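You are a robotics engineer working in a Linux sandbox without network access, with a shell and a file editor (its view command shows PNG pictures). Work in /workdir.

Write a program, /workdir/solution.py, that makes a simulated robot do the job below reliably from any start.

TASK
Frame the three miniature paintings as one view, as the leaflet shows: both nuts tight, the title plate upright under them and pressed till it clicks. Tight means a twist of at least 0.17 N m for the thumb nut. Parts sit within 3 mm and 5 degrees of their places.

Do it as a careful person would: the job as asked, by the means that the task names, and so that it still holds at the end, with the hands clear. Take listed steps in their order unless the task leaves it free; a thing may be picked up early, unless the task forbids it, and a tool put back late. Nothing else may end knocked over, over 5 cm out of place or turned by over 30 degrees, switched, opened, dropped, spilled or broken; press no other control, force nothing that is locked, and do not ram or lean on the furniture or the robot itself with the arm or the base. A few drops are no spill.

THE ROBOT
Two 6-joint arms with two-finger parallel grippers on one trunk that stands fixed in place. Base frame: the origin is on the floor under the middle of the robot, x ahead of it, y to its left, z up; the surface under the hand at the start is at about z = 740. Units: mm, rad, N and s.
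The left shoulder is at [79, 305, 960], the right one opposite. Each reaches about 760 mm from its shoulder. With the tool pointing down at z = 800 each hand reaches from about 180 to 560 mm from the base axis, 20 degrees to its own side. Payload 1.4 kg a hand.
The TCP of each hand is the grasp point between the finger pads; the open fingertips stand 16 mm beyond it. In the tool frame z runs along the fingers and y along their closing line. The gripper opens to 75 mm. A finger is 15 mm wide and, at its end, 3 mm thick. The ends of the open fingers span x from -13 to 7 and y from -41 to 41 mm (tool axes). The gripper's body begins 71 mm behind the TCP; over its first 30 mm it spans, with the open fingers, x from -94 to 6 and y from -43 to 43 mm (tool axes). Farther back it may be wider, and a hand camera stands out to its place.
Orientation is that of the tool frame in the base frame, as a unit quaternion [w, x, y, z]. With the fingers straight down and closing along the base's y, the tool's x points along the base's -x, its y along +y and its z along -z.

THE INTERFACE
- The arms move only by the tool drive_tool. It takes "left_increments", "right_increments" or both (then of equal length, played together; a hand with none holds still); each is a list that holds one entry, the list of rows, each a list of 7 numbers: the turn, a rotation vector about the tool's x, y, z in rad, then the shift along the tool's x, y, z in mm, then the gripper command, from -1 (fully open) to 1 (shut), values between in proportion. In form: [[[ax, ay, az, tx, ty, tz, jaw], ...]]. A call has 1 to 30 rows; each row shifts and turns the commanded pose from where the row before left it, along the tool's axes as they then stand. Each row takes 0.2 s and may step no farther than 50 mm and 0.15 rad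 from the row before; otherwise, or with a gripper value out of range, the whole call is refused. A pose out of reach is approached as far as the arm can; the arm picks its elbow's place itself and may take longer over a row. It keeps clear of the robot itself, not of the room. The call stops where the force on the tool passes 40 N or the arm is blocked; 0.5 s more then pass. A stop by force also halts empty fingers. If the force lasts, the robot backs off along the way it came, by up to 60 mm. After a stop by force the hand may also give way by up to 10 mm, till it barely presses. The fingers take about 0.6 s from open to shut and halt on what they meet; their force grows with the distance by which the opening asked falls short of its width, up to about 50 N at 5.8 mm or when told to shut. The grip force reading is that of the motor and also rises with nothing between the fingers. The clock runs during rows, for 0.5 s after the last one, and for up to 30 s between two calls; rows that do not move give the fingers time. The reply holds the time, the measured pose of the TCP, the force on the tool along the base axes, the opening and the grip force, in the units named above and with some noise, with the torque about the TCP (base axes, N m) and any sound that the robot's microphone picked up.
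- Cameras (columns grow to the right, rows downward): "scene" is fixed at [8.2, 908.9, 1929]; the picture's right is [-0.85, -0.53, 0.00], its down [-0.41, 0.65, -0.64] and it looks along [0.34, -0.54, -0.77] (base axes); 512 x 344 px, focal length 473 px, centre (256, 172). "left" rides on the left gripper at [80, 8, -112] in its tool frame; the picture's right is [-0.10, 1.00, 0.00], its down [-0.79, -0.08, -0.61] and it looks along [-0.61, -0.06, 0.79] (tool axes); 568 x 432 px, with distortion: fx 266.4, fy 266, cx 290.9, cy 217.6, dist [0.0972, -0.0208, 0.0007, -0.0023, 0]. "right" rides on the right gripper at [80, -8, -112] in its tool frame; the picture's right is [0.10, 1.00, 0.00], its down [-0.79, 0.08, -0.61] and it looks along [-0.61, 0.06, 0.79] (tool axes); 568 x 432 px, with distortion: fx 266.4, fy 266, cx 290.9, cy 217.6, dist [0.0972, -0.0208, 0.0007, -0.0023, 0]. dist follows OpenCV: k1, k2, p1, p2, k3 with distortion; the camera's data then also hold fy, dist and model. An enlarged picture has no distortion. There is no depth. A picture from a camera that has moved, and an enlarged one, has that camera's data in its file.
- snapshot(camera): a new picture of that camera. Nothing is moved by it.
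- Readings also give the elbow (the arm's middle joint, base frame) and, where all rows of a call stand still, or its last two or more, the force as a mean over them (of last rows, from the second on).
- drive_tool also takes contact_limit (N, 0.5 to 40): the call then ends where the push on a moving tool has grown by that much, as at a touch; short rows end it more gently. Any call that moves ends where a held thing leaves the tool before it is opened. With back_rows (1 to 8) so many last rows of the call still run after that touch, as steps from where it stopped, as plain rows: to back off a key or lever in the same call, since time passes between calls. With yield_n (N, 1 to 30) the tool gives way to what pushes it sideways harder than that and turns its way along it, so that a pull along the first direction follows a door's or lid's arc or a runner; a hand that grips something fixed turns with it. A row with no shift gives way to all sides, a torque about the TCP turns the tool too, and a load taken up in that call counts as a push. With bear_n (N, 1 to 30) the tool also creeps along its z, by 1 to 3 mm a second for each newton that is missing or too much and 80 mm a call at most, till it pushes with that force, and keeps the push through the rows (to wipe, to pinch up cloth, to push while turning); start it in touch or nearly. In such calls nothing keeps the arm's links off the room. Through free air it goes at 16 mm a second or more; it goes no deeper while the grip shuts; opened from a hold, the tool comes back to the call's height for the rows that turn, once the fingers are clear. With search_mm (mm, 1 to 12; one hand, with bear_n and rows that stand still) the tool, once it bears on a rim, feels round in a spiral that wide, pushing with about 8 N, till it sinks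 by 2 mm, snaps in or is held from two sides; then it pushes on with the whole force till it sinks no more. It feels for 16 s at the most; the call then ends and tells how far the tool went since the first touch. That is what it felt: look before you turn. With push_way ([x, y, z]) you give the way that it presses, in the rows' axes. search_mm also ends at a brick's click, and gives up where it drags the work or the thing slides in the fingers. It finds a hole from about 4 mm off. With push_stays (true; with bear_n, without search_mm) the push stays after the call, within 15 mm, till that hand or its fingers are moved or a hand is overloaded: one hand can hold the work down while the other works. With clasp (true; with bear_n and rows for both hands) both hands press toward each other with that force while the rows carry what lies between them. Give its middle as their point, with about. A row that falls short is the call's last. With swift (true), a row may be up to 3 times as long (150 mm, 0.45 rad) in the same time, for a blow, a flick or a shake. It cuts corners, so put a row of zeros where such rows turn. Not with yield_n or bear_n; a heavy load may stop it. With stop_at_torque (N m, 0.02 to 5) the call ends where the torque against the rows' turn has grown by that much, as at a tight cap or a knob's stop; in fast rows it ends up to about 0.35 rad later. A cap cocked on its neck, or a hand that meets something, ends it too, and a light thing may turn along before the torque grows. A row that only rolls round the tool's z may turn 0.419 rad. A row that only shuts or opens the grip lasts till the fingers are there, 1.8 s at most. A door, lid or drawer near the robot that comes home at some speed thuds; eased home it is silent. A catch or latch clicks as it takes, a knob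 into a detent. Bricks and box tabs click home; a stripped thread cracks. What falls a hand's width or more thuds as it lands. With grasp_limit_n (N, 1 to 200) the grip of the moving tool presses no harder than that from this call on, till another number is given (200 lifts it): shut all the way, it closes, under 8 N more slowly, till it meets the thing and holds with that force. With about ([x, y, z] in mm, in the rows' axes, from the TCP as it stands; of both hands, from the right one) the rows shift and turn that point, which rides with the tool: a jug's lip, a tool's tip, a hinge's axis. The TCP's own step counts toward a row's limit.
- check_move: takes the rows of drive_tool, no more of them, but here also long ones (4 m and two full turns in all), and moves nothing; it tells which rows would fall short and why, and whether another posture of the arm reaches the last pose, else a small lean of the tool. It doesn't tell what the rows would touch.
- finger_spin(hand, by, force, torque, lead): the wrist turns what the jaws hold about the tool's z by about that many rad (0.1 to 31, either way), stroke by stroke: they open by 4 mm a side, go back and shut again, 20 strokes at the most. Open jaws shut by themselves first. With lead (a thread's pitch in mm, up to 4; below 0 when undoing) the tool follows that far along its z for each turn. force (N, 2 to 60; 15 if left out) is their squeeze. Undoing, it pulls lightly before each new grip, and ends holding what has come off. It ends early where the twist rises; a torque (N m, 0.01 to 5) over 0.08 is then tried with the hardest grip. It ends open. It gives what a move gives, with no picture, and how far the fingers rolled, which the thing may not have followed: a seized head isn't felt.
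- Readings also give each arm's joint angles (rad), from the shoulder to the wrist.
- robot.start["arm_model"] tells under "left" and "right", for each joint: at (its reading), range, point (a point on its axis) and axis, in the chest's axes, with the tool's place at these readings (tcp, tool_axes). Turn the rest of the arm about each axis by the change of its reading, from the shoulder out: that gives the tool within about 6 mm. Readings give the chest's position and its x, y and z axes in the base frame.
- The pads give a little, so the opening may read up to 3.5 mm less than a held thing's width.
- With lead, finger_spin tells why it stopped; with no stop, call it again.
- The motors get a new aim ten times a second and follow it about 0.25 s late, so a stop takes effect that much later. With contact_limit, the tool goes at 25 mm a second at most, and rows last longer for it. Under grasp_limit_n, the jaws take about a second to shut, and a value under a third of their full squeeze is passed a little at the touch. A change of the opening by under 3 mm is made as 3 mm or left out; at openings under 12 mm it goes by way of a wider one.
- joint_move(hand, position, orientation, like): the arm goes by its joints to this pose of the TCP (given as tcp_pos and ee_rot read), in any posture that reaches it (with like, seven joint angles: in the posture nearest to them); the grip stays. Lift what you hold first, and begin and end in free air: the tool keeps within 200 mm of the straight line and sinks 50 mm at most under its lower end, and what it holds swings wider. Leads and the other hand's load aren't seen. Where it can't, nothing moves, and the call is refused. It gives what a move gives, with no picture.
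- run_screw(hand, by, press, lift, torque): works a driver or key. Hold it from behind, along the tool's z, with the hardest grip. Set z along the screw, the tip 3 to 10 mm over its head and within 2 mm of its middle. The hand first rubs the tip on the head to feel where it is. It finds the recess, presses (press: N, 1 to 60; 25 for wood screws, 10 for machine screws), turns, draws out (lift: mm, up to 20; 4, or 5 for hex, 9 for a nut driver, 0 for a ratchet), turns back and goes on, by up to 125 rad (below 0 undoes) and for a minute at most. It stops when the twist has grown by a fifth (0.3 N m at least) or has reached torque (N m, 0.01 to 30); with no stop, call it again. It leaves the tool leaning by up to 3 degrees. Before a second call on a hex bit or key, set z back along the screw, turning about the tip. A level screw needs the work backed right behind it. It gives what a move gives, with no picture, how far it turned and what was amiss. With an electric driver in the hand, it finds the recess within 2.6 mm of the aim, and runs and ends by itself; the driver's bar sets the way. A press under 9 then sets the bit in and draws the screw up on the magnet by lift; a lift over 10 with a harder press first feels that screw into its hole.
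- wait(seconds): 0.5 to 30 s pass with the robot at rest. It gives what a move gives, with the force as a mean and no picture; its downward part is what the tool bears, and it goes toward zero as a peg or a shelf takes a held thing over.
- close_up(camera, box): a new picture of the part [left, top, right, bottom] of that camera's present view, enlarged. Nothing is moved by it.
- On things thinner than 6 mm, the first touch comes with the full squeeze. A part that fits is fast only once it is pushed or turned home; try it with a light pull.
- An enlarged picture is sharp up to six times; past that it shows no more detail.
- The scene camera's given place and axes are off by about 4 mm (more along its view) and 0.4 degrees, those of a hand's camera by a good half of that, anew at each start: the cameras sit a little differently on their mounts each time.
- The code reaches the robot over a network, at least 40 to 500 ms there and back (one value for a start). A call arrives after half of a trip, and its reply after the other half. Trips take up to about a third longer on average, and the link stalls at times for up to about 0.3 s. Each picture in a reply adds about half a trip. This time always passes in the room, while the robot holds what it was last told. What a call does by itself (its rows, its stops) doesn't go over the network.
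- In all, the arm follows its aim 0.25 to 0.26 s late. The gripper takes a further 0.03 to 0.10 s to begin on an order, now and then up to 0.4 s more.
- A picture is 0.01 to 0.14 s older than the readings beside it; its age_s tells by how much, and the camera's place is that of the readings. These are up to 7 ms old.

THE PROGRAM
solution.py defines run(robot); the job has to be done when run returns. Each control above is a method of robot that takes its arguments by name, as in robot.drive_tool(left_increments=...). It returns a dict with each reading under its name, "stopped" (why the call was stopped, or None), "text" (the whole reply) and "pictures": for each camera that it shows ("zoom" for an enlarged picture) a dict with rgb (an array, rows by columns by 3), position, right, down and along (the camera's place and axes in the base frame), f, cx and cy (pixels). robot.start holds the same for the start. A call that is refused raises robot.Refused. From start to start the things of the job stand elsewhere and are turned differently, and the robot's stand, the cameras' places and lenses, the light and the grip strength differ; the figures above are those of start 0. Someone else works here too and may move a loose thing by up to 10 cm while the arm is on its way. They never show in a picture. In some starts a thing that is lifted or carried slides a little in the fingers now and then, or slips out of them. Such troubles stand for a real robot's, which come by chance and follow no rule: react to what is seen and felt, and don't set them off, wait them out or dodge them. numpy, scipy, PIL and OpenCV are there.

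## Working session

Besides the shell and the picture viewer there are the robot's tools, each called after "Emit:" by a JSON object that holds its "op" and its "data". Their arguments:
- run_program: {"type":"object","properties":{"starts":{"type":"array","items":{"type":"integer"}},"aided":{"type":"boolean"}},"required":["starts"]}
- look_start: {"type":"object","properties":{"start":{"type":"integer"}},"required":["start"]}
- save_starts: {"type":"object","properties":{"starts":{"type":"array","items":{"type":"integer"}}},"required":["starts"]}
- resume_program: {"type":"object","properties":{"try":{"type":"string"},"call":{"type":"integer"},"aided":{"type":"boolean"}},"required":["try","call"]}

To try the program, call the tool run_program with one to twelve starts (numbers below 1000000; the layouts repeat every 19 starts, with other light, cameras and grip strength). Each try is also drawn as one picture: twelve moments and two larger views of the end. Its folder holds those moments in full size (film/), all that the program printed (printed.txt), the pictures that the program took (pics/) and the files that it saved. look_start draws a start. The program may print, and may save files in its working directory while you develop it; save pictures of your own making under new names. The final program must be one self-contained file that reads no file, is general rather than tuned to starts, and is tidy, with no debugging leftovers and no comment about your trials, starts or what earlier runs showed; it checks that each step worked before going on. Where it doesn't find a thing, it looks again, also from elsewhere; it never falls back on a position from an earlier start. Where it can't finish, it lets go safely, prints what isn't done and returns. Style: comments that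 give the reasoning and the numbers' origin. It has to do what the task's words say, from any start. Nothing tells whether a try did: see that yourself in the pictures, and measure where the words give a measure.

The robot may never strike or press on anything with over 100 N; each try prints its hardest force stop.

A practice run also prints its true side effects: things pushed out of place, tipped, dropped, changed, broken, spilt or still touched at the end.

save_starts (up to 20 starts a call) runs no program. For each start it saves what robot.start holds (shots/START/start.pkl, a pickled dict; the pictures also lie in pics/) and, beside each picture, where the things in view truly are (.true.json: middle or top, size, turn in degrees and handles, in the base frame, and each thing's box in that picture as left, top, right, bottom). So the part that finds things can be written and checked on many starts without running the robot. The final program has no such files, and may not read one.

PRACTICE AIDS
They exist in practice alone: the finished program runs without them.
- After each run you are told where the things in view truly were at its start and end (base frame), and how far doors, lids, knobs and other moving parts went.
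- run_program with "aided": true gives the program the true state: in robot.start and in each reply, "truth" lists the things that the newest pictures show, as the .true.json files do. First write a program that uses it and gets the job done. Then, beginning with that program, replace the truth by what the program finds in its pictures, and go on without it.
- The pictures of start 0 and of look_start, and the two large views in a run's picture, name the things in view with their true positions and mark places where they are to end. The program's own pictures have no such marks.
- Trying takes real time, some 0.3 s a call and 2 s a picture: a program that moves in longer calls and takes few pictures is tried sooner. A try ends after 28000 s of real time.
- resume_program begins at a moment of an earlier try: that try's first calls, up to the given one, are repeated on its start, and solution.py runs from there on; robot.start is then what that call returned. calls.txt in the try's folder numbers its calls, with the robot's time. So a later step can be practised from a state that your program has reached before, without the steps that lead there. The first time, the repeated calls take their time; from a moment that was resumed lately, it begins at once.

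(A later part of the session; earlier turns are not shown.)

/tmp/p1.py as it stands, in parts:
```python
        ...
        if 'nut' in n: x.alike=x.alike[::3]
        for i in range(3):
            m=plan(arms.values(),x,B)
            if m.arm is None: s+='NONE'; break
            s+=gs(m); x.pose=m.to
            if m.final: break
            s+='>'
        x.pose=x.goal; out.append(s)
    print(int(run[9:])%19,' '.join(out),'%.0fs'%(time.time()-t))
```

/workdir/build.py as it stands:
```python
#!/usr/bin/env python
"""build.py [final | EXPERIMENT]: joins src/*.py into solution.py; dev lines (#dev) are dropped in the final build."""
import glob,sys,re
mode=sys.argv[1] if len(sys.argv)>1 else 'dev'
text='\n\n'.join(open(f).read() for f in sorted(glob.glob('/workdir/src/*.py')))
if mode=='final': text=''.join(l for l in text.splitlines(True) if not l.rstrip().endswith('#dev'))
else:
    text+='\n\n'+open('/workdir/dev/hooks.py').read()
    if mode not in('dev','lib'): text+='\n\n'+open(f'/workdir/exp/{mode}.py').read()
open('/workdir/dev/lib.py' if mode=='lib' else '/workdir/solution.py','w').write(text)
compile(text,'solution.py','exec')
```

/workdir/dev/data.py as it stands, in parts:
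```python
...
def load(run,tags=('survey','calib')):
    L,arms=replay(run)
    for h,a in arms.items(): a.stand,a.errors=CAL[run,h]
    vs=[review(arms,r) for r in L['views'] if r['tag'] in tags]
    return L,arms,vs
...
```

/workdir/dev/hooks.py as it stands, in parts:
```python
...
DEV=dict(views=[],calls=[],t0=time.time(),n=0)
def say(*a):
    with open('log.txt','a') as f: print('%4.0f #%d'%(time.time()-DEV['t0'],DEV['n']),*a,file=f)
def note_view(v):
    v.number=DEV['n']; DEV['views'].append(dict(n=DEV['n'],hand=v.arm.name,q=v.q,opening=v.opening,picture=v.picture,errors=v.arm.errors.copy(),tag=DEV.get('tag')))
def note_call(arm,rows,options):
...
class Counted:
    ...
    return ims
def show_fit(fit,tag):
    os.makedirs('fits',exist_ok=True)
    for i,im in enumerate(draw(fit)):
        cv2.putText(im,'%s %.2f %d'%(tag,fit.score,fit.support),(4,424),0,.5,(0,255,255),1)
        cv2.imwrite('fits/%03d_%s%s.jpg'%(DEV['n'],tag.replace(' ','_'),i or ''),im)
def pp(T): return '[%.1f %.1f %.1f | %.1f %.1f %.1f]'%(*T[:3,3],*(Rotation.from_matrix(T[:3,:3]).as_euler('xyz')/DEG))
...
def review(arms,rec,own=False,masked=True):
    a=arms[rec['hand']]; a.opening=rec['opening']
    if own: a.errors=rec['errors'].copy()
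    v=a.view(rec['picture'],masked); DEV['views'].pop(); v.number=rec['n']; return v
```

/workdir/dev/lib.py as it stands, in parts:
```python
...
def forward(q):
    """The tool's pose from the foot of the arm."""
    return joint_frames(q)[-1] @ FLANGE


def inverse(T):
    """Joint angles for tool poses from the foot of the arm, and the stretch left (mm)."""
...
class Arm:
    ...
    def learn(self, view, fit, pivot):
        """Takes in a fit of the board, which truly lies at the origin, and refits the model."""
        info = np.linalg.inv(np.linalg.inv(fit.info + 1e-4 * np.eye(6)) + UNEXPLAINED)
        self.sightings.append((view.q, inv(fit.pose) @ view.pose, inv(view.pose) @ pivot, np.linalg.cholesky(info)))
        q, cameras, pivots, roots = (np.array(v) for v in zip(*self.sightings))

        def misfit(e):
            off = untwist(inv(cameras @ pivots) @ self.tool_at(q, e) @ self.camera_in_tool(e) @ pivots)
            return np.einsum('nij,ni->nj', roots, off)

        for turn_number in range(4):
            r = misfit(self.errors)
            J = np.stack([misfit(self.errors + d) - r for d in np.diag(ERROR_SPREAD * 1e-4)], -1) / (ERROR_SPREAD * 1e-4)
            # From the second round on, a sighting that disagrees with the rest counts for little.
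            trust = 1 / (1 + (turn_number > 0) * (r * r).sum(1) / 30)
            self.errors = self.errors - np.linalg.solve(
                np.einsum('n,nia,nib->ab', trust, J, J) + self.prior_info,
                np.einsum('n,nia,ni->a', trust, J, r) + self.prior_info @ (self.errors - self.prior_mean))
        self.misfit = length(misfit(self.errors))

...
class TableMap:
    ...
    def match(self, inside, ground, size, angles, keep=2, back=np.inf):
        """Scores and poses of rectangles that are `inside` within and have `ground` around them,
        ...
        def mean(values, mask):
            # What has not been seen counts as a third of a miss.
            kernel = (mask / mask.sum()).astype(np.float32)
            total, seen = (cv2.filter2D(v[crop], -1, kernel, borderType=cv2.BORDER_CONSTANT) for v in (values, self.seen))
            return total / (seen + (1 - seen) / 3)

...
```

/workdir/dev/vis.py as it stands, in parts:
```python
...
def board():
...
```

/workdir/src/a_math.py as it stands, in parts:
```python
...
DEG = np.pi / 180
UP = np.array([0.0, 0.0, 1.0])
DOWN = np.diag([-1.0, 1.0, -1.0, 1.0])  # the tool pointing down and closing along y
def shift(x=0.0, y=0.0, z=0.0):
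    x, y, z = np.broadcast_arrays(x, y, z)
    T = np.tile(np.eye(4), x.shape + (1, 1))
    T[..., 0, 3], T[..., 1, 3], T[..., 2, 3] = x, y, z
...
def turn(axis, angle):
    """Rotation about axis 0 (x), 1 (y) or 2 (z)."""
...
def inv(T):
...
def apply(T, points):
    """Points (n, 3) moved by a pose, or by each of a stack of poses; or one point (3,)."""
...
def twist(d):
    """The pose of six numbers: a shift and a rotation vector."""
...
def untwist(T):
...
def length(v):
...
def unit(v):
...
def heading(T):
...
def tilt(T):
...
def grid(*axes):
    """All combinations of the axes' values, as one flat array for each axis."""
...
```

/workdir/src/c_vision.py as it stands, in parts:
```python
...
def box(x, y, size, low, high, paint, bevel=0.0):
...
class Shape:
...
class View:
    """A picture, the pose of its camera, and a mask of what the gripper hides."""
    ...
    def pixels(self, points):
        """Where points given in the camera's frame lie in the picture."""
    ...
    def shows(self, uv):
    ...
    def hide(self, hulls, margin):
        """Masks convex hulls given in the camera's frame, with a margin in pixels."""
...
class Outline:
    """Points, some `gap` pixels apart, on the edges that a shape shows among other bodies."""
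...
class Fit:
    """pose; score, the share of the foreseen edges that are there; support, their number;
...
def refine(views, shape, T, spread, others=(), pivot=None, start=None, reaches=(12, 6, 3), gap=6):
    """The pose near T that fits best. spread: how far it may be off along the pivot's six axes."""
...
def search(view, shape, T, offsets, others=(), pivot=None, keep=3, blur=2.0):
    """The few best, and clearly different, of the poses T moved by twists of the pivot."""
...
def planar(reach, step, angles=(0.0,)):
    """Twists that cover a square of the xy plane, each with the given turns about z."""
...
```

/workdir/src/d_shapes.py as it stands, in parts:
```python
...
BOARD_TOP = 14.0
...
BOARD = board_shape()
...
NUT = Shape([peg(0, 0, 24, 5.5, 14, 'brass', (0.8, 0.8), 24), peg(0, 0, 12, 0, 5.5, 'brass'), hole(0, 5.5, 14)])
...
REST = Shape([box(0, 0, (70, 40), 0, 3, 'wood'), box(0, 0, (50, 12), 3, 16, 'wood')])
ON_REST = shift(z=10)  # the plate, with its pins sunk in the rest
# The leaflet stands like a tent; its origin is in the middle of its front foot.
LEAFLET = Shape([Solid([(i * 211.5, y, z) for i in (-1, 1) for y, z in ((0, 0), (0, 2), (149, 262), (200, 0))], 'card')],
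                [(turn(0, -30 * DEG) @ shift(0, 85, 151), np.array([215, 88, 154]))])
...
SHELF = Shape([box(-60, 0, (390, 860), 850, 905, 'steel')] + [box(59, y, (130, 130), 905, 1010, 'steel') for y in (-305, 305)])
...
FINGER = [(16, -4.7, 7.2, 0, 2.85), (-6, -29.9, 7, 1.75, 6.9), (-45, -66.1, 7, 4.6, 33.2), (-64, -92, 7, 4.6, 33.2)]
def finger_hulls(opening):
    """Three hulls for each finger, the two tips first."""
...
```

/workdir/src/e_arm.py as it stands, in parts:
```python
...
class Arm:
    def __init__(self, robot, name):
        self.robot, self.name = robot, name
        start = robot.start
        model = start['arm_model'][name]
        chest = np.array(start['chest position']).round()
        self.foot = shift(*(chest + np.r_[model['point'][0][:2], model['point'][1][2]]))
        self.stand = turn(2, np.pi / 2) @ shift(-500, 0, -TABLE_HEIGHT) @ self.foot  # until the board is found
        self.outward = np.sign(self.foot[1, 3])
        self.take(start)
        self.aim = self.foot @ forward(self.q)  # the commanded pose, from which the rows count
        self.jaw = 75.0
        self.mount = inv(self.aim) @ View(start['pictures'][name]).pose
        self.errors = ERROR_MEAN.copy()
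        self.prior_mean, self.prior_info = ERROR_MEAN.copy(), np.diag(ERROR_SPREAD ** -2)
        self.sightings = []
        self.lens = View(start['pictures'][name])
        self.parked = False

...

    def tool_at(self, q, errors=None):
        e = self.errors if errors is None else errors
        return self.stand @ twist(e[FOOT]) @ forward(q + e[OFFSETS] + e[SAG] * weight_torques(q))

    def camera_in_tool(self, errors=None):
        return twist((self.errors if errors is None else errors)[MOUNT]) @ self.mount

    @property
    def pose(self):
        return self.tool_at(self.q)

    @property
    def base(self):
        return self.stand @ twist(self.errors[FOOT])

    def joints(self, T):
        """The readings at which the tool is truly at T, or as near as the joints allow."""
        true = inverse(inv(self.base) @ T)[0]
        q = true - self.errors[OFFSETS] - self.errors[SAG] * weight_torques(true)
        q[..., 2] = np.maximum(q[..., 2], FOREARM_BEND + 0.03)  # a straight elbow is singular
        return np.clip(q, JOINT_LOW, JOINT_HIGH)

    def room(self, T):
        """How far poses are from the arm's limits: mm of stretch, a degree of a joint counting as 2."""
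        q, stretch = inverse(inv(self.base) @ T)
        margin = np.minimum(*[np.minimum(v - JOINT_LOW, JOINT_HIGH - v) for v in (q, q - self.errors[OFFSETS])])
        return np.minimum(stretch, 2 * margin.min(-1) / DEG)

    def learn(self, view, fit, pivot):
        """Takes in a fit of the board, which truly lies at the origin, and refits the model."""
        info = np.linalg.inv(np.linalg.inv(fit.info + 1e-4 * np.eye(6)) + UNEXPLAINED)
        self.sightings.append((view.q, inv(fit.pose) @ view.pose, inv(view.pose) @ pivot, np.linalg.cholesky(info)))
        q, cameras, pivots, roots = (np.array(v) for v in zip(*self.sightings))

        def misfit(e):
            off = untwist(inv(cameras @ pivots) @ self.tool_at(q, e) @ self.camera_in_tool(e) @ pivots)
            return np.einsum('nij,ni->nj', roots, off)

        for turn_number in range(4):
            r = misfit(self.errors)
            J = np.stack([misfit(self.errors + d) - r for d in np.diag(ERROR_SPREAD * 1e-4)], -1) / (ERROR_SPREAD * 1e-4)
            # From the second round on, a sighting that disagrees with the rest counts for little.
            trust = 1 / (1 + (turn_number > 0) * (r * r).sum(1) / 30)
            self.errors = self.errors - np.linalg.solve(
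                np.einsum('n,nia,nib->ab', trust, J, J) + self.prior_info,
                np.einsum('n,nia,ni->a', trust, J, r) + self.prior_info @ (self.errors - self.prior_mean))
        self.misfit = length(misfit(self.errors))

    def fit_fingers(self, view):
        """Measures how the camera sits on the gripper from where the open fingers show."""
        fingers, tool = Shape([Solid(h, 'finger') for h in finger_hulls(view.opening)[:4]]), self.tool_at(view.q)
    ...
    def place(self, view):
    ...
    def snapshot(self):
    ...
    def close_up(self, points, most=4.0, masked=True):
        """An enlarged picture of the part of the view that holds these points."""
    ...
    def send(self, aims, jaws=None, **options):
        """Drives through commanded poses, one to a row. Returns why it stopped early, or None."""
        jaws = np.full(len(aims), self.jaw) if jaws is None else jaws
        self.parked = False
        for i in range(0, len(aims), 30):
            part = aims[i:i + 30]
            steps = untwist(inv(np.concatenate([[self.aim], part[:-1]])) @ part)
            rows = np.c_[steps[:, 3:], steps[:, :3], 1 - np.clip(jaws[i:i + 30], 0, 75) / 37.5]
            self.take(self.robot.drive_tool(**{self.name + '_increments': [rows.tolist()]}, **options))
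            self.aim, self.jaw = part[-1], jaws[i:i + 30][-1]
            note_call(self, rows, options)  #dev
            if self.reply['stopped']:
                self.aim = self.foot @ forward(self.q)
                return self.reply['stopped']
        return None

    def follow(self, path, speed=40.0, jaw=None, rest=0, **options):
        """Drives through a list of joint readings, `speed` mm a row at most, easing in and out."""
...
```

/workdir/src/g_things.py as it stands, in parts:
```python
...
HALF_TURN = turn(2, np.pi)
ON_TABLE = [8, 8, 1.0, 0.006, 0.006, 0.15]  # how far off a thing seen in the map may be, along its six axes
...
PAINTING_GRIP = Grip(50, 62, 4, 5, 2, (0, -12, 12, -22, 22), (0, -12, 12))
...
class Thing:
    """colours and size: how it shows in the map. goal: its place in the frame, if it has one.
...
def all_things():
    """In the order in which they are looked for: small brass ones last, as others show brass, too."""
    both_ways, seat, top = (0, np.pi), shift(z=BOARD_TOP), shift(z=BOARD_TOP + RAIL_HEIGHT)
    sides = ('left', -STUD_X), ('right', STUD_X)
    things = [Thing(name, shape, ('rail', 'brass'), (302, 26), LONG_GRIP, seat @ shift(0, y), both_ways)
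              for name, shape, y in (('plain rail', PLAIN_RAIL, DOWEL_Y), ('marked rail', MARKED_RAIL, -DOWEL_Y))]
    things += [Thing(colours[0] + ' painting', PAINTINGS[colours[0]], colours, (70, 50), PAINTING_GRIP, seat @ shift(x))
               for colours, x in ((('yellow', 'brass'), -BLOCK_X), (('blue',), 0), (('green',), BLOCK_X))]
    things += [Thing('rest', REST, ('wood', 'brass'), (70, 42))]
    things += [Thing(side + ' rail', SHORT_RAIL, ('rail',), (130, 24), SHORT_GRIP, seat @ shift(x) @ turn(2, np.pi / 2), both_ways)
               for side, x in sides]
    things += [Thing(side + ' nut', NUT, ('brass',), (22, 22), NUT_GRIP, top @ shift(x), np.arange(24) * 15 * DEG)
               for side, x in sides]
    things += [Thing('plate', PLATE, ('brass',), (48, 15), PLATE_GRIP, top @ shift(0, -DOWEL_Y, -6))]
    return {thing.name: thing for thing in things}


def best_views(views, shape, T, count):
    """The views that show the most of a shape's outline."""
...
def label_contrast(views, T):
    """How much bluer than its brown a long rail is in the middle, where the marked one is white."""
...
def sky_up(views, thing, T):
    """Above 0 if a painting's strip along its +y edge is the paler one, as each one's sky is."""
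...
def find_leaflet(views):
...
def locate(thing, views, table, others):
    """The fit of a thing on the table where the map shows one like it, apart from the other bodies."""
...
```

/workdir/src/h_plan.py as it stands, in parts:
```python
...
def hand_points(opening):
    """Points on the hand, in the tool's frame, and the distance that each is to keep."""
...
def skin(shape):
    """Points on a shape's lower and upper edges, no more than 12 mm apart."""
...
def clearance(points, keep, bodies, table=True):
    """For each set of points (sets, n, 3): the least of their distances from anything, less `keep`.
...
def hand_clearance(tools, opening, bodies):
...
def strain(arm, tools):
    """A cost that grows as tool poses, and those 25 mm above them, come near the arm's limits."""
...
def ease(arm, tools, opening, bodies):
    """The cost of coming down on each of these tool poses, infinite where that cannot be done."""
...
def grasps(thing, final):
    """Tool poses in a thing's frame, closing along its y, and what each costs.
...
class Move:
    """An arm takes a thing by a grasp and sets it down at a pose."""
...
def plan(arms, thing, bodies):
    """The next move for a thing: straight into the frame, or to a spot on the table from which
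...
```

```bash
cd /workdir && python - <<'E'
s=open('src/e_arm.py').read()
s=s.replace('''        self.jaw = 75.0
        self.mount''','''        self.jaw = 75.0
        self.bias = np.zeros(6)  # what the joints are told beyond their aim, against friction and sag
        self.load = None  # the thing in the fingers and the grasp
        self.mount''')
s=s.replace('''            if self.reply['stopped']:
                self.aim = self.foot @ forward(self.q)
''','''            if self.reply['stopped']:
                self.aim, self.bias = self.foot @ forward(self.q), np.zeros(6)
''')
s+='''
    @property
    def target(self):
        """The true pose that the arm was last sent to."""
        return self.tool_at(inverse(inv(self.foot) @ self.aim)[0] - self.bias)

    def within_reach(self, T):
        """Poses that are too far out, drawn in toward the arm's foot."""
        for _ in range(2):
            short = np.maximum(3 - inverse(inv(self.base) @ T)[1], 0)
            way = unit((self.base[:3, 3] - T[..., :3, 3]) * [1, 1, 0]) * short[..., None]
            T = shift(way[..., 0], way[..., 1]) @ T
        return T

    def glide(self, *poses, speed=12.0, **options):
        """Moves in straight lines through true poses."""
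        path = [a @ twist(np.linspace(0, 1, 9)[1:, None] * untwist(inv(a) @ b)) for a, b in zip((self.target,) + poses, poses)]
        return self.follow(self.joints(np.concatenate(path)) + self.bias, speed, **options)

    def settle(self, T, within=(0.7, 1.5), points=((0, 0, 10),), tries=7):
        """Nudges the arm until these points of the tool are within so much, sideways and in
        height, of where they are at T. Friction leaves each move a millimetre or more off."""
        for nudge in range(tries + 1):
            off = apply(self.pose, points) - apply(T, points)
            good = length(off[:, :2]).max() < within[0] and abs(off[:, 2].mean()) < within[1]
            say('settle', off.mean(0), '%.1f' % length(off[:, :2]).max(), (self.joints(T) - self.q) / DEG)  #dev
            if good or nudge == tries:
                return good
            self.bias = np.clip(self.bias + self.joints(T) - self.q, -2 * DEG, 2 * DEG)
            if self.follow([self.joints(T) + self.bias]):
                return False

    def grip(self, opening, **options):
        """Opens or shuts the fingers; a row that does only this lasts until they are there."""
        self.send(self.aim[None], np.array([float(opening)]), **options)
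'''
open('src/e_arm.py','w').write(s)

s=open('src/h_plan.py').read()
s+='''

def plan_drag(arms, thing, bodies):
    """For a thing too far off to grip: where to press on it with shut fingertips, and where to draw it."""
    top, half, best = thing.shape.high[2], thing.shape.high[:2], Move()
    tips = [(x, y, 16) for x in FINGER[0][1:3] for y in (-FINGER[0][4], FINGER[0][4])]
    G, grasp_cost = grasps(thing, False)
    G, grasp_cost = G[grasp_cost < 1.5], grasp_cost[grasp_cost < 1.5]
    for arm in arms:
        out = apply(inv(thing.pose), arm.base[:3, 3])[:2] * -1
        bearing, far_side = np.arctan2(out[1], out[0]), unit(out)[1]
        # Pressed near its far edge, a narrow thing does not roll over as it is drawn.
        x, back, aside, lean, roll = grid(thing.grip.spots, (0, 5, 10), np.array([0, -25, 25]) * DEG, np.arange(20, 71, 5) * DEG,
                                          np.array([0, -45, 45, -70, 70, -90, 90, -105, 105]) * DEG)
        R = turn(2, bearing + aside) @ turn(1, -lean) @ turn(2, roll) @ DOWN
        corners = apply(R, tips)
        weight = np.exp(-corners[..., 2:] + corners[..., 2:].min(1, keepdims=True))
        touch = (corners * weight).sum(1) / weight.sum(1)
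        press = shift(x - touch[:, 0], far_side * (min(half[1], 11) - 4 - back) - touch[:, 1], top - corners[..., 2].min(1)) @ R
        cost = (lean / 0.7) ** 2 + back / 4 + (x / 100) ** 2 + abs(aside)
        cost += ease(arm, thing.pose @ press, 0, bodies + [(thing.shape, shift(z=-4) @ thing.pose)])
        way, far = grid(heading(thing.pose) + bearing + np.arange(-75, 76, 15) * DEG, np.arange(30, 200, 15))
        ends = shift(-far * np.cos(way), -far * np.sin(way)) @ thing.pose
        gap = np.minimum.accumulate(clearance(apply(ends, skin(thing.shape)), 0, bodies, False).reshape(11, -1), 1).ravel()
        at_first = clearance(apply(thing.pose[None], skin(thing.shape)), 0, bodies, False)[0]
        then = np.array([min((grasp_cost + strain(a, end @ G)).min() for a in arms) for end in ends])
        then = np.minimum(then, 12 + length(ends[:, :2, 3] - arm.base[:2, 3]) / 50) + far / 150 + 2 * np.exp(-gap / 8)
        then[gap < min(at_first - 1, 5)] = np.inf
        pairs = sorted((cost[i] + then[k], i, k) for i in np.argsort(cost)[:12] for k in np.argsort(then)[:12])
        for total, i, k in pairs:
            if total >= best.cost:
                break
            sweep = shift(*(np.linspace(0.2, 1, 5)[:, None] * (ends[k] - thing.pose)[:3, 3]).T) @ thing.pose @ press[i]
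            if np.isfinite(ease(arm, sweep, 0, bodies)).all():
                best = Move(total, arm, press[i], ends[k])
    return best


def route(arm, goal, bodies):
    """Joint readings that lead to a tool pose clear of everything, with a load kept level; or None."""
    q = np.array([arm.q, arm.joints(goal)])
    frames = arm.tool_at(np.linspace(*q, int(abs(q[1] - q[0]).max() / 0.06) + 3))
    points, keep = hand_points(max(arm.opening, arm.jaw))
    grasp = np.eye(4)
    if arm.load:
        thing, grasp = arm.load
        extra = apply(inv(grasp), skin(thing.shape))
        points, keep = np.vstack([points, extra]), np.r_[keep, np.full(len(extra), 2.0)]
        frames = frames @ inv(grasp)
        frames[1:-1, :3, :3] = turn(2, heading(frames[1:-1]))[:, :3, :3]
    frames[:, 2, 3] = np.linspace(frames[0, 2, 3], frames[-1, 2, 3], len(frames))
    tools = frames[[0] * 6 + list(range(len(frames))) + [-1] * 6] @ grasp
    share = np.r_[np.arange(6) / 6, np.ones(len(frames)), np.arange(6)[::-1] / 6][:, None]
    inward = unit((arm.base[:3, 3] - tools[:, :3, 3]) * [1, 1, 0])
    # Detours rise, or draw in toward the arm's foot, before they travel; low ones come first, as a load may slip out.
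    best, best_path = -6, None
    for lift, pull in sorted(itertools.product((0, 20, 45, 80, 130), (0, 40, 90, 150, 220)), key=lambda v: 2.5 * v[0] + v[1]):
        path = arm.joints(arm.within_reach(shift(*(share * (lift * UP + pull * inward)).T) @ tools))
        path[[0, -1]] = q
        places = apply(arm.tool_at(path), points)
        gap = clearance(places, keep, bodies)
        way = np.r_[0, np.cumsum(length(np.diff(places, axis=0)).max(1))]
        spare = (gap - np.minimum(np.minimum(gap[0] + way / 8, gap[-1] + (way[-1] - way) / 8) - 2, 12)).min()
        if spare > best and abs(np.diff(path, axis=0)).max() < 0.6:
            best, best_path = spare, path
            if spare >= 0:
                break
    say('route', lift, pull, '%.1f' % best)  #dev
    return best_path


def vantage(arm, points, bodies, rolls=(0, -45, 45, -90, 90)):
    """The tool pose from which the arm's camera sees these points best, or None."""
    middle = points.mean(0)
    out = middle - arm.base[:3, 3]
    lean, roll, row, far = grid(np.arange(-20, 51, 10) * DEG, np.array(rolls) * DEG, (-0.45, -0.25, 0), (150, 190, 240, 300, 380))
    R = turn(2, np.arctan2(out[1], out[0])) @ turn(1, -lean) @ turn(2, roll) @ DOWN
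    seen = apply(R @ arm.camera_in_tool() @ shift(0, row * far, far), (0, 0, 0))
    tools = shift(*(middle - seen).T) @ R
    cameras = tools @ arm.camera_in_tool()
    ray = cameras[:, None, :3, 3] - points
    shown = arm.lens.shows(arm.lens.pixels(apply(inv(cameras), points)))
    worth = (shown * np.sqrt(np.maximum(ray[..., 2], 0)) / length(ray)).mean(1) * shown.mean(1) ** 2
    worth *= (arm.room(tools) > 10) & (hand_clearance(tools, 75, bodies) > 20)
    return tools[worth.argmax()] if worth.max() > 0 else None
'''
open('src/h_plan.py','w').write(s)

s=open('src/e_arm.py').read()
s=s.replace('''        self.lens = View(start['pictures'][name])
''','''        self.lens = self.view(start['pictures'][name])  # the plain view, with the open fingers masked
''')
open('src/e_arm.py','w').write(s)

s=open('src/d_shapes.py').read()
s=s.replace('''ON_REST = shift(z=10)  # the plate, with its pins sunk in the rest
''','''ON_REST = shift(z=10)  # the plate, with its pins sunk in the rest
REST_AND_PLATE = Shape(REST.solids + [box(0, 0, (48, 15), 16, 20, 'brass')])
''')
open('src/d_shapes.py','w').write(s)

s=open('src/g_things.py').read()
s=s.replace("Thing('rest', REST,","Thing('rest', REST_AND_PLATE,")
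s+='''

def fit_near(view, shape, T, others, slack, spread=ON_TABLE, pivot=None):
    """The fit of a shape that is up to `slack` mm from T across the pivot's z."""
    shown = Outline(view, shape, T, others, 10).points
    if len(shown) < 5:
        return Fit(T)
    scale = view.f / length(apply(inv(view.pose) @ T, shown)).mean()  # pixels to the mm
    step = max(slack / 7, 2 / scale)
    angles = np.arange(-3, 4) * min(step / length(shown - shown.mean(0)).max(), spread[5] / 2) if shape is not NUT else (0.0,)
    middle = (T if pivot is None else pivot).copy()
    middle[:3, 3] = apply(T, shown.mean(0))
    starts = search(view, shape, T, planar(slack, step, angles), others, middle, 2, max(step * scale * 0.7, 2)) + [T]
    reaches = np.geomspace(max(2 * scale, 1.5 * step * scale, 6), 3, 4).round()
    return max((refine([view], shape, T, spread, others, pivot, start, reaches) for start in starts), key=lambda f: f.support)
'''
open('src/g_things.py','w').write(s)
E
cat > src/i_bench.py <<'E'
# ---------------------------------------------------------------------------------------------
# The bench: what is known of it, how the arms get about on it and how they look at it.

class Setback(Exception):
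    """A step did not come out as meant; it may be tried again."""


# Survey poses, from an arm's foot: bearing (degrees, outward), distance, height, lean (degrees).
# At that height the hand passes over the parts, and at that distance it stays short of the leaflet.
PARK = (55, 240, 20, -5)
SURVEY = [(40, 420, 0, 22), (8, 420, 0, 22), (-25, 420, 0, 22), (-55, 400, 0, 15), (-50, 250, 20, -5), (0, 250, 20, -5)]
HERE = np.eye(4)


class Bench:
    def __init__(self, robot):
        self.arms = [Arm(robot, name) for name in ('left', 'right')]
        self.things = all_things()
        self.leaflet = None

    def bodies(self, *but):
        """All that is known to stand or lie on the table, but for these things."""
        fixed = [(BOARD, HERE)] + [(LEAFLET, self.leaflet)] * (self.leaflet is not None)
        return fixed + [(t.shape, t.pose) for t in self.things.values() if t.pose is not None and t not in but]

    def obstacles(self, *but):
        arm = self.arms[0]
        return self.bodies(*but) + [(SHELF, arm.base @ inv(arm.foot))]

    # ----- getting about

    @staticmethod
    def station(arm, bearing, distance, height, lean):
        return arm.base @ turn(2, bearing * DEG * arm.outward) @ shift(distance, 0, height) @ turn(1, -lean * DEG) @ DOWN

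    def park(self, arm):
        if not arm.parked:
            self.go(arm, self.station(arm, *PARK))
            arm.parked = True

    def go(self, arm, goal, jaw=None):
        arm.jaw = arm.jaw if jaw is None else jaw
        path = route(arm, goal, self.obstacles(*(arm.load or ())[:1]))
        if path is None:
            raise Setback('no free way for the %s arm' % arm.name)
        arm.bias = np.zeros(6)
        if arm.follow(path, 32 if arm.load else 46, rest=1):
            raise Setback('the %s arm was stopped: %s' % (arm.name, arm.reply['stopped']))

    def travel(self, arm, goal, jaw=None):
        """One arm works at a time; the other waits out of its way."""
        self.park(self.arms[arm is self.arms[0]])
        self.go(arm, goal, jaw)

    # ----- the first look round

    def sweep(self, arm, stations):
        views = []
        for station in stations:
            self.travel(arm, self.station(arm, *station), 75)
            views.append(arm.snapshot())
        return views

    def sight_board(self, arm, view, wide=False):
        """Fits the board in a view and lets the arm's model learn from it. Returns where the
        board then seems to be, which is the origin but for what the model cannot explain."""
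        tool, others = arm.tool_at(arm.place(view).q), self.bodies()[1:]
        starts = search(view, BOARD, HERE, planar(24, 3, np.arange(-6, 7, 2) * DEG), blur=3) if wide else [HERE]
        fits = [refine([view], BOARD, HERE, [15] * 3 + [0.07] * 3, others, tool, start, (20, 14, 10, 6, 3)) for start in starts]
        fit = max(fits, key=lambda f: f.support, default=Fit(HERE))
        show_fit(fit, 'board')  #dev
        if fit.score < 0.42 or fit.support < 40:
            return False
        arm.learn(view, fit, tool)
        return True

    def find_board(self, arm, views):
        """Sets the arm's frame by the board."""
        table, stand, errors = TableMap([arm.place(v) for v in views], (50, 0), (550, 300), 8), arm.stand, arm.errors.copy()
        for score, T in table.match(table.share('card', 'wood'), table.share('table'), (342, 170), np.arange(-24, 25, 4) * DEG, 3):
            arm.stand, arm.errors, arm.sightings = inv(T) @ stand, errors.copy(), []
            for view in best_views([arm.place(v) for v in views], BOARD, HERE, 5):
                self.sight_board(arm, view, wide=len(arm.sightings) < 2)
            say('board %.2f' % score, len(arm.sightings), pp(arm.foot @ inv(arm.base)))  #dev
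            if len(arm.sightings) >= 2:
                return True
        arm.stand, arm.errors, arm.sightings = stand, errors, []
        return False

    def survey(self):
        """Finds the board with each hand's camera, then the leaflet, then the parts."""
        views, known = [], {}
        for arm in self.arms:
            own = self.sweep(arm, SURVEY)
            if not arm.fit_fingers(arm.close_up(apply(arm.pose, np.concatenate(finger_hulls(75)[::3])), masked=False)):
                arm.fit_fingers(arm.view(own[1].picture, masked=False))
            self.park(arm)
            if not self.find_board(arm, own):
                own += self.sweep(arm, [(bearing, 330, 40, 15) for bearing in (-70, -40, -10, 20)])
                if not self.find_board(arm, own):
                    raise Setback('the board was not found')
            views += own
        self.leaflet = find_leaflet([v.arm.place(v) for v in views])
        if self.leaflet is None:
            raise Setback('the leaflet was not found')
        # Views with the hand rolled far both ways tell the wrist's errors apart.
        for arm in self.arms[::-1]:
            near_end = np.clip(arm.base[0, 3] / 2, -90, 90)
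            points = np.stack(grid(near_end + np.arange(-90, 91, 30), np.arange(-80, 81, 40), [BOARD_TOP]), -1)
            for rolls in (-70, -90), (-20, 0, 20), (70, 90):
                pose = vantage(arm, points, self.obstacles(), rolls)
                if pose is not None:
                    self.travel(arm, shift(z=max(90 - pose[2, 3], 0)) @ pose)
                    views.append(arm.snapshot())
                    self.sight_board(arm, views[-1], wide=True)
            say('misfit', arm.misfit)  #dev
        self.leaflet = refine([v.arm.place(v) for v in views], LEAFLET, self.leaflet, [6, 6, 0.3, 0.003, 0.003, 0.02], gap=12).pose
        self.find(self.things.values(), views)

    def find(self, things, views, middle=(0, 50), reach=(720, 470)):
        """Looks for things in a map made from these views."""
        for view in views:
            view.hide([apply(inv(view.arm.place(view).pose) @ self.leaflet, LEAFLET.solids[0].points)], 2)
        table, plate = TableMap(views, middle, reach), self.things['plate']
        for thing in things:
            thing.pose = None
        for thing in things:
            if thing is plate and self.things['rest'].pose is not None:
                thing.pose = self.things['rest'].pose @ ON_REST
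                continue
            fit = locate(thing, views, table, self.bodies())
            say('find', thing.name, '%.2f' % fit.score, fit.pose is not None and pp(fit.pose))  #dev
            if fit.score > 0.25:
                thing.pose = fit.pose
                if thing.grip is PAINTING_GRIP and sky_up(views, thing, fit.pose) < 0:
                    thing.pose = fit.pose @ HALF_TURN
        plain, marked = self.things['plain rail'], self.things['marked rail']
        if plain.pose is not None and label_contrast(views, plain.pose) > (0.15 if marked.pose is None else label_contrast(views, marked.pose)):
            plain.pose, marked.pose = marked.pose, plain.pose

    def look(self, arm, thing, slack):
        """Fits a thing, which should be near the fingers, in a close picture."""
        spots = apply(thing.pose, skin(thing.shape))
        spots = spots[length(spots - apply(arm.pose, (0, 0, 30))) < 130]
        if not len(spots):
            return Fit(thing.pose), None
        view = arm.close_up(np.concatenate([spots + d for d in np.vstack([np.eye(3)[:2], -np.eye(3)[:2]]) * (slack + 2)]))
        fit = fit_near(view, thing.shape, thing.pose, self.bodies(thing), slack)
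        show_fit(fit, thing.name)  #dev
        say('look', thing.name, '%.2f %d' % (fit.score, fit.support), pp(inv(thing.pose) @ fit.pose))  #dev
        return fit, view
E
cat >> dev/hooks.py <<'E'
import json,io
def save_state(b,tag):
    os.makedirs('state',exist_ok=True)
    S=dict(leaflet=b.leaflet,things={n:{k:v for k,v in t.__dict__.items() if k not in('shape','grip')} for n,t in b.things.items()},n=DEV['n'],
           arms=[{k:v for k,v in a.__dict__.items() if k not in('robot','lens','reply','load')} for a in b.arms],rest_full=b.things['rest'].shape is REST_AND_PLATE)
    pickle.dump(S,open('state/%03d_%s.pkl'%(DEV['n'],tag.replace(' ','_')),'wb')); say('STATE',tag)
def load_state(cls,robot,path):
    S=pickle.load(open(path,'rb')); run=os.path.dirname(os.path.dirname(path))
    live=robot.start; robot.start=pickle.load(open(run+'/start.pkl','rb')); b=cls(robot); pickle.dump(robot.start,open('start.pkl','wb')); b.leaflet=S['leaflet']; DEV['n']=S['n']
    for n,d in S['things'].items(): b.things[n].__dict__.update({k:v for k,v in d.items() if k in('pose','placed') or k not in b.things[n].__dict__})
    if not S['rest_full']: b.things['rest'].shape=REST
    for a,d in zip(b.arms,S['arms']): a.__dict__.update(d)
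    return b
def begin(cls,robot):
    "resumes from the state named in dev/resume.txt if the robot's clock has run"
    robot=Counted(robot)
    if robot.start.get('time',1)!=0 or 'arm_model' not in robot.start: return load_state(cls,robot,open('/workdir/dev/resume.txt').read().strip()),True
    pickle.dump(robot.start,open('start.pkl','wb')); return cls(robot),False
def dump(): pickle.dump(dict(start=pickle.load(open('start.pkl','rb')),views=DEV['views'],calls=DEV['calls']),open('log.pkl','wb'))
def force(a): return np.array(a.reply[a.name+'_force'])
E
python - <<'E'
s=open('/workdir/dev/hooks.py').read()
s=s.replace("errors=v.arm.errors.copy(),tag","errors=v.arm.errors.copy(),stand=v.arm.stand,tag").replace("if own: a.errors=rec['errors'].copy()","if own: a.errors=rec['errors'].copy(); a.stand=rec['stand']")
s=s.replace("v=a.view(rec['picture'],masked)","v=a.view(rec['picture'],masked)")
open('/workdir/dev/hooks.py','w').write(s)
E
cat > exp/drag.py <<'E'
def run(robot):
    b,resumed=begin(Bench,robot)
    try:
        if not resumed: b.survey(); save_state(b,'survey')
        for t in b.things.values():
            if t.goal is None or t.pose is None or t.name=='plate': continue
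            if 'nut' in t.name: t.alike=t.alike[::6]
            if plan(b.arms,t,b.obstacles(t)).arm: continue
            m=plan_drag(b.arms,t,b.obstacles(t)); a=m.arm
            say('DRAG',t.name,pp(t.pose),'cost',m.cost)
            if a is None: continue
            say(a.name,pp(m.to),'tilt %.0f'%(180-tilt(m.grasp)/DEG),a.joints(t.pose@m.grasp)/DEG,a.room(t.pose@m.grasp))
            d=m.to@inv(t.pose)
            b.travel(a,a.within_reach(shift(z=40)@t.pose@m.grasp),75)
            f,v=b.look(a,t,8)
            if f.score>.3: t.pose=f.pose
            P=t.pose@m.grasp
            a.glide(shift(z=8)@P,jaw=0); a.settle(shift(z=8)@P,(1.5,2))
            for z in (3,0,-3,-6,-9):
                a.glide(shift(z=z)@P,rest=2); say('press',z,(a.pose-P)[:3,3],force(a))
            a.snapshot()
            for k in (.25,.5,1):
                Q=shift(*(k*d[:3,3]))@P; a.glide(shift(z=-9)@Q,speed=8); say('drag',k,(a.pose-Q)[:3,3],force(a))
            a.snapshot()
            a.glide(shift(z=40)@Q); a.grip(75); t.pose=d@t.pose
            f,v=b.look(a,t,20)
            if f.score>.3: t.pose=f.pose
        for a in b.arms: b.park(a)
    finally: dump()
E
./build.py drag && ./build.py lib
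```

```text
(no output)
```

```bash
cd /workdir && python - <<'E'
s=open('/tmp/p1.py').read()
s=s.replace("""            if m.arm is None: s+='NONE'; break
""","""            if m.arm is None:
                m=plan_drag(arms.values(),x,B)
                if m.arm is None: s+='NONE'; break
                s+='DRAG%.0f/%.0f/r%.0f/%.0fmm>'%(180-tilt(m.grasp)/DEG,m.arm.joints(x.pose@m.grasp)[5]/DEG,m.arm.room(x.pose@m.grasp),length((m.to-x.pose)[:3,3])); x.pose=m.to; continue
""").replace("range(3)","range(4)").replace("out.append(s)","out+=[s]*('DRAG' in s or 'NONE' in s)")
open('/tmp/p1.py','w').write(s)
s=open('dev/hooks.py').read()
s=s.replace("def say(*a):\n","def say(*a):\n    if os.getcwd()=='/workdir': return\n").replace("def show_fit(fit,tag):\n","def show_fit(fit,tag):\n    if os.getcwd()=='/workdir': return\n")
open('dev/hooks.py','w').write(s)
E
./build.py lib; ./py /tmp/p1.py
```

```text
0 pr:DRAG35/-95/r36/195mm>l7.9(15,0)>l4.8(-36,13) 11s
1 lr:DRAG50/-93/r26/195mm>l0.9(-20,0) 8s
2 bp:DRAG35/-92/r41/180mm>r2.1(-30,0) mr:DRAG55/-108/r19/195mm>r1.7(-25,0) 7s
3 mr:DRAG50/101/r28/150mm>r1.5(-30,0) lr:DRAG50/-103/r26/195mm>l1.1(-25,0) 9s
4 mr:DRAG65/-91/r15/150mm>r5.2(26,-14) 8s
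5 ln:DRAG50/100/r31/75mm>l1.4(-40,0) 9s
6 pr:DRAG35/-100/r34/105mm>l5.7(25,7)>r0.6(-15,0) 9s
7 pr:DRAG35/100/r30/150mm>l3.8(20,0)>r0.2(0,0) 9s
8 mr:DRAG35/-88/r35/75mm>r3.5(20,-8) lr:DRAG50/105/r25/195mm>l1.4(-35,0) 9s
9 mr:DRAG35/-101/r32/90mm>r3.8(-35,7) rn:DRAG20/-40/r116/30mm>DRAG20/-40/r129/30mm>DRAG20/-40/r128/30mm>DRAG20/0/r118/30mm> 15s
12 mr:DRAG45/103/r22/135mm>r4.0(-5,-16) 11s
```

Emit:
{"op": "run_program", "data": {"starts": [2,4,5,1], "aided": true}}

```text
start 2: the program ran to its end; ended at 153 s after 81 calls; force stops 0; side effects: none; picture: runs/013_start2/film.png
truly, at the start (base frame, mm): miniature painting middle [481.0, 230.0, 748.0], turned 11.0 degrees; miniature painting middle [700.0, -247.0, 748.0], turned 114.0 degrees; miniature painting middle [320.0, 52.0, 748.0], turned -130.0 degrees; marked long frame rail middle [762.0, -480.0, 750.0], turned -93.0 degrees; long frame rail middle [734.0, 266.0, 750.0], turned -42.0 degrees; short frame rail middle [560.0, 195.0, 750.0], turned -100.0 degrees; short frame rail middle [446.0, -357.0, 750.0], turned 2.0 degrees; thumb nut middle [583.0, 369.0, 747.0], turned -173.0 degrees; thumb nut middle [576.0, 322.0, 747.0], turned 32.0 degrees; title plate middle [355.0, -464.0, 755.0], turned -67.0 degrees; plate rest middle [355.0, -464.0, 748.0], turned -67.0 degrees; backing board middle [530.0, -100.0, 767.0], turned -90.0 degrees
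truly, at the end (base frame, mm): miniature painting middle [481.0, 230.0, 748.0], turned 11.0 degrees; miniature painting middle [694.0, -259.0, 748.0], turned 114.0 degrees; miniature painting middle [320.0, 52.0, 748.0], turned -130.0 degrees; marked long frame rail middle [756.0, -479.0, 750.0], turned -92.0 degrees; long frame rail middle [734.0, 266.0, 750.0], turned -42.0 degrees; short frame rail middle [560.0, 195.0, 750.0], turned -100.0 degrees; short frame rail middle [446.0, -357.0, 750.0], turned 2.0 degrees; thumb nut middle [583.0, 369.0, 747.0], turned -173.0 degrees; thumb nut middle [576.0, 322.0, 747.0], turned 32.0 degrees; title plate middle [355.0, -464.0, 755.0], turned -67.0 degrees; plate rest middle [355.0, -464.0, 748.0], turned -67.0 degrees

start 4: the program crashed; ended at 37 s after 23 calls; force stops 0; side effects: none; picture: runs/013_start4/film.png
truly, at the start (base frame, mm): miniature painting middle [557.0, 217.0, 748.0], turned -175.0 degrees; miniature painting middle [400.0, -404.0, 748.0], turned -108.0 degrees; miniature painting middle [486.0, 53.0, 748.0], turned -2.0 degrees; marked long frame rail middle [756.0, -561.0, 750.0], turned -106.0 degrees; long frame rail middle [461.0, 297.0, 750.0], turned -174.0 degrees; short frame rail middle [310.0, 208.0, 750.0], turned 33.0 degrees; short frame rail middle [275.0, -400.0, 750.0], turned 52.0 degrees; thumb nut middle [584.0, 86.0, 747.0], turned 3.0 degrees; thumb nut middle [472.0, -5.0, 747.0], turned -85.0 degrees; title plate middle [513.0, -594.0, 755.0], turned -63.0 degrees; plate rest middle [513.0, -594.0, 748.0], turned -63.0 degrees; backing board middle [530.0, -200.0, 767.0], turned -90.0 degrees
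truly, at the end (base frame, mm): miniature painting middle [557.0, 217.0, 748.0], turned -175.0 degrees; miniature painting middle [400.0, -404.0, 748.0], turned -108.0 degrees; miniature painting middle [486.0, 53.0, 748.0], turned -2.0 degrees; marked long frame rail middle [756.0, -561.0, 750.0], turned -106.0 degrees; long frame rail middle [461.0, 297.0, 750.0], turned -174.0 degrees; short frame rail middle [310.0, 208.0, 750.0], turned 33.0 degrees; short frame rail middle [275.0, -400.0, 750.0], turned 52.0 degrees; thumb nut middle [584.0, 86.0, 747.0], turned 3.0 degrees; thumb nut middle [472.0, -5.0, 747.0], turned -85.0 degrees; title plate middle [513.0, -594.0, 755.0], turned -63.0 degrees; plate rest middle [513.0, -594.0, 748.0], turned -63.0 degrees
Traceback (most recent call last):
  File "solution.py", line 1353, in run
    if not resumed: b.survey(); save_state(b,'survey')
                    ~~~~~~~~^^
  File "solution.py", line 1228, in survey
    raise Setback('the board was not found')
<run_path>.Setback: the board was not found

start 5: the program ran to its end; ended at 127 s after 59 calls; force stops 0; side effects: none; picture: runs/013_start5/film.png
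truly, at the start (base frame, mm): miniature painting middle [426.0, 232.0, 748.0], turned 179.0 degrees; miniature painting middle [400.0, -374.0, 748.0], turned -107.0 degrees; miniature painting middle [359.0, 361.0, 748.0], turned -173.0 degrees; marked long frame rail middle [765.0, -482.0, 750.0], turned -32.0 degrees; long frame rail middle [721.0, 393.0, 750.0], turned 176.0 degrees; short frame rail middle [521.0, 164.0, 750.0], turned -175.0 degrees; short frame rail middle [439.0, -289.0, 750.0], turned -10.0 degrees; thumb nut middle [750.0, 340.0, 747.0], turned 74.0 degrees; thumb nut middle [540.0, 329.0, 747.0], turned -103.0 degrees; title plate middle [507.0, -393.0, 755.0], turned -97.0 degrees; plate rest middle [507.0, -393.0, 748.0], turned -97.0 degrees; backing board middle [530.0, -100.0, 767.0], turned -90.0 degrees
truly, at the end (base frame, mm): miniature painting middle [426.0, 232.0, 748.0], turned 179.0 degrees; miniature painting middle [400.0, -374.0, 748.0], turned -107.0 degrees; miniature painting middle [359.0, 361.0, 748.0], turned -173.0 degrees; marked long frame rail middle [765.0, -482.0, 750.0], turned -32.0 degrees; long frame rail middle [721.0, 393.0, 750.0], turned 176.0 degrees; short frame rail middle [521.0, 164.0, 750.0], turned -175.0 degrees; short frame rail middle [439.0, -289.0, 750.0], turned -10.0 degrees; thumb nut middle [748.0, 339.0, 747.0], turned 69.0 degrees; thumb nut middle [540.0, 329.0, 747.0], turned -103.0 degrees; title plate middle [507.0, -393.0, 755.0], turned -97.0 degrees; plate rest middle [507.0, -393.0, 748.0], turned -97.0 degrees

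start 1: the program ran to its end; ended at 120 s after 61 calls; force stops 0; side effects: none; picture: runs/013_start1/film.png
truly, at the start (base frame, mm): miniature painting middle [496.0, 177.0, 748.0], turned 128.0 degrees; miniature painting middle [329.0, -387.0, 748.0], turned -122.0 degrees; miniature painting middle [286.0, 35.0, 748.0], turned 93.0 degrees; marked long frame rail middle [636.0, -600.0, 750.0], turned 165.0 degrees; long frame rail middle [581.0, 272.0, 750.0], turned 92.0 degrees; short frame rail middle [784.0, 187.0, 750.0], turned 116.0 degrees; short frame rail middle [702.0, -459.0, 750.0], turned -129.0 degrees; thumb nut middle [462.0, 382.0, 747.0], turned -116.0 degrees; thumb nut middle [563.0, 66.0, 747.0], turned -12.0 degrees; title plate middle [511.0, -467.0, 755.0], turned -85.0 degrees; backing board middle [480.0, -150.0, 767.0], turned -90.0 degrees; plate rest middle [511.0, -467.0, 748.0], turned -85.0 degrees; leaflet middle [786.0, -147.0, 873.0], turned -93.0 degrees
truly, at the end (base frame, mm): miniature painting middle [496.0, 177.0, 748.0], turned 128.0 degrees; miniature painting middle [329.0, -387.0, 748.0], turned -122.0 degrees; miniature painting middle [286.0, 35.0, 748.0], turned 93.0 degrees; marked long frame rail middle [636.0, -600.0, 750.0], turned 165.0 degrees; long frame rail middle [581.0, 272.0, 750.0], turned 92.0 degrees; short frame rail middle [790.0, 195.0, 750.0], turned 144.0 degrees; short frame rail middle [702.0, -459.0, 750.0], turned -129.0 degrees; title plate middle [511.0, -467.0, 755.0], turned -85.0 degrees; plate rest middle [511.0, -467.0, 748.0], turned -85.0 degrees
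```

```bash
cd /workdir && grep -v "find\|route" runs/013_start2/log.txt | cut -c1-190; cat runs/013_start4/log.txt | grep -v route| cut -c1-150; for s in 5 1; do grep -A30 DRAG runs/013_start$s/log.txt | grep -v "route\|TEXT"| cut -c1-150; done
```

```text
  34 #15 board 0.79 3 [540.9 -89.5 733.2 | -0.8 0.2 -89.5]
  69 #29 board 0.79 4 [524.6 -102.8 732.4 | -1.2 0.2 -89.9]
  93 #35 misfit [0.72 1.33 1.79 1.83 0.53 0.97 2.03]
 120 #42 misfit [1.47 1.1  1.14 1.4  2.19 1.12]
 136 #42 STATE survey
 138 #42 DRAG marked rail [379.3 231.4 -0.7 | 0.0 -0.0 176.5] cost 4.968799214870911
 138 #42 right [380.3 36.4 -0.7 | 0.0 -0.0 176.5] tilt 60 [-16.08  80.35  49.58 -10.72   1.49 -93.24] 25.66969838506185
 159 #45 look marked rail 0.64 104 [-2.3 -0.3 -4.7 | -0.1 0.0 -0.1]
 162 #46 settle [-0.06  1.12  2.77] 1.1 [-0.04  0.1   0.58 -0.74  0.04  0.07]
 164 #47 settle [0.04 1.47 2.88] 1.5 [-0.04  0.04  0.36 -0.05  0.04  0.07]
 165 #48 settle [-0.53 -0.42 -0.9 ] 0.7 [-0.04  0.04 -0.33  0.35  0.04  0.01]
 167 #49 press 3 [-0.89 -1.54 -0.53] [-2.3  1.   1.3]
 168 #50 press 0 [-0.68 -0.84 -0.31] [-0.7  0.8  1.3]
 170 #51 press -3 [-0.27  0.55 -0.09] [-3.2  2.3  2. ]
 173 #52 press -6 [ 0.06  1.69 -0.25] [-2.5  0.3  1.5]
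 175 #53 press -9 [ 0.28  2.45 -0.8 ] [-3.2  1.6  2.1]
 181 #55 drag 0.25 [ -1.81  -3.33 -19.29] [ 2.1 -0.4 -1.8]
 184 #56 drag 0.5 [ -2.69  -3.89 -18.46] [ 2.   0.1 -1.7]
 189 #57 drag 1 [ -2.08  -4.3  -17.03] [ 1.6 -0.3 -2.2]
 196 #61 look marked rail 0.09 16 [-0.2 -3.5 -0.9 | 0.2 0.2 2.9]
 197 #61 DRAG blue painting [146.5 170.7 -1.4 | -0.1 0.0 -155.5] cost 3.085732725550865
 197 #61 right [254.6 118.7 -1.4 | -0.1 0.0 -155.5] tilt 35 [  2.13  67.08  58.72  18.64   1.82 -92.35] 40.015758679673695
 203 #63 look blue painting 0.51 64 [-1.1 2.1 -1.6 | 0.2 -0.8 -0.5]
 205 #64 settle [-0.31  0.99  4.75] 1.0 [-0.05  0.58 -0.25  0.2   0.08 -0.31]
 206 #65 settle [ 0.99  0.17 -2.34] 1.0 [ 0.07 -0.28  0.04  0.2   0.08  0.32]
 207 #66 settle [-0.72 -1.86 -4.62] 2.0 [-0.05 -0.28 -0.36  0.37 -0.1  -0.19]
 208 #67 settle [0.43 1.27 1.85] 1.3 [ 0.07 -0.28  1.13 -0.95 -0.1  -0.19]
 210 #68 press 3 [0.46 1.   6.39] [-4.3 -0.4  0.5]
 211 #69 press 0 [0.44 1.81 5.48] [-1.1 -0.4  1.2]
 213 #70 press -3 [0.46 1.47 2.2 ] [-0.9  0.7  0.3]
 214 #71 press -6 [ 0.48  1.13 -1.42] [-2.   0.6  2. ]
 217 #72 press -9 [ 0.43  2.68 -0.7 ] [-0.3 -0.6  1.8]
 221 #74 drag 0.25 [-3.41  6.32 -0.48] [2.3 0.5 0.7]
 225 #75 drag 0.5 [-2.97  7.31 -0.11] [10.3  0.  -2.9]
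 228 #76 drag 1 [  0.75   0.65 -11.78] [ 6.3 -0.2 -3.3]
 234 #80 look blue painting 0.01 1 [12.0 -21.5 -0.1 | -0.0 -0.0 7.2]
  33 #15 board 0.36 0 [550.0 -220.0 740.0 | 0.0 0.0 -90.0]
  34 #15 board 0.14 0 [572.5 -495.0 740.0 | 0.0 0.0 -82.0]
  35 #15 board 0.14 0 [797.5 -252.5 740.0 | 0.0 0.0 -90.0]
  58 #23 board 0.42 0 [577.5 -230.0 740.0 | 0.0 0.0 -86.0]
  58 #23 board 0.15 0 [610.0 -502.5 740.0 | 0.0 0.0 -78.0]
  59 #23 board 0.11 0 [422.5 -207.5 740.0 | 0.0 0.0 -114.0]
 145 #42 DRAG right nut [-439.8 217.8 -0.5 | -0.0 0.0 0.6] cost 3.1914025311595453
 145 #42 left [-435.2 142.9 -0.5 | -0.0 0.0 0.6] tilt 50 [   0.21   76.08   53.63    1.16    0.01 -104.5 ] 26.480111567826476
 167 #44 look right nut 0.65 53 [-3.7 1.3 0.1 | 0.2 -0.2 -2.8]
 169 #45 settle [-0.36 -0.17  1.69] 0.4 [-0.    0.32 -0.44  0.32 -0.09  0.  ]
 170 #46 press 3 [-0.33 -1.29  2.44] [-1.4  0.1  0.6]
 172 #47 press 0 [ 1.05 -1.3  -0.48] [-3.1 -0.1  1.3]
 174 #48 press -3 [-0.35  0.38 -0.99] [-2.1 -0.2  1.3]
 176 #49 press -6 [-1.03  1.6  -0.39] [-2.9 -0.3  1.2]
 179 #50 press -9 [-0.34  1.63 -2.19] [-1.8  0.3  1.5]
 184 #52 drag 0.25 [ 1.37  4.45 -1.47] [-3.4  0.9  2.3]
 187 #53 drag 0.5 [ -1.64  -0.82 -13.95] [ 1.1  0.4 -1.8]
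 190 #54 drag 1 [ -1.21  -1.09 -13.85] [ 1.9  0.8 -1.3]
 197 #58 look right nut 0.06 4 [16.0 9.2 0.3 | -0.0 -0.0 2.2]
 140 #42 DRAG right rail [-337.4 304.5 -1.5 | -0.1 0.1 25.5] cost 4.495597403165385
 140 #42 left [-324.8 185.1 -1.5 | -0.1 0.1 25.5] tilt 50 [ -8.69  76.4   48.85   2.91  -1.07 -92.67] 24.561311272405646
 162 #44 look right rail 0.67 132 [-3.6 -0.4 -2.4 | 0.0 0.2 0.3]
 164 #45 settle [2.88 1.67 5.84] 3.3 [ 0.16  0.4   0.29 -0.22  0.2  -0.13]
 165 #46 settle [-1.96  0.05 -1.26] 2.0 [-0.12 -0.23  0.29 -0.16 -0.15 -0.13]
 166 #47 settle [-1.24  0.12 -1.33] 1.2 [-0.12 -0.23  0.29 -0.22  0.08  0.27]
 167 #48 press 3 [-1.04 -1.03  0.97] [-3.2  1.6  1.1]
 169 #49 press 0 [-0.95 -0.41 -0.08] [-2.6  1.   1.5]
 172 #50 press -3 [-0.56  2.13  0.36] [-3.1  0.   1.5]
 174 #51 press -6 [-1.17  2.74 -0.96] [-0.5  0.7  1.5]
 176 #52 press -9 [-0.91  4.47  0.76] [-0.6  0.   1.6]
 181 #54 drag 0.25 [-2.63  3.62 -7.33] [ 9.3 -1.  -2.2]
 184 #55 drag 0.5 [ -2.26  -2.22 -17.52] [ 2.9  0.  -0.8]
 187 #56 drag 1 [ -2.09  -1.71 -16.77] [ 1.2  0.2 -1.5]
 194 #60 look right rail 0.04 7 [-3.4 -6.8 -0.0 | -0.0 -0.1 -2.7]
```

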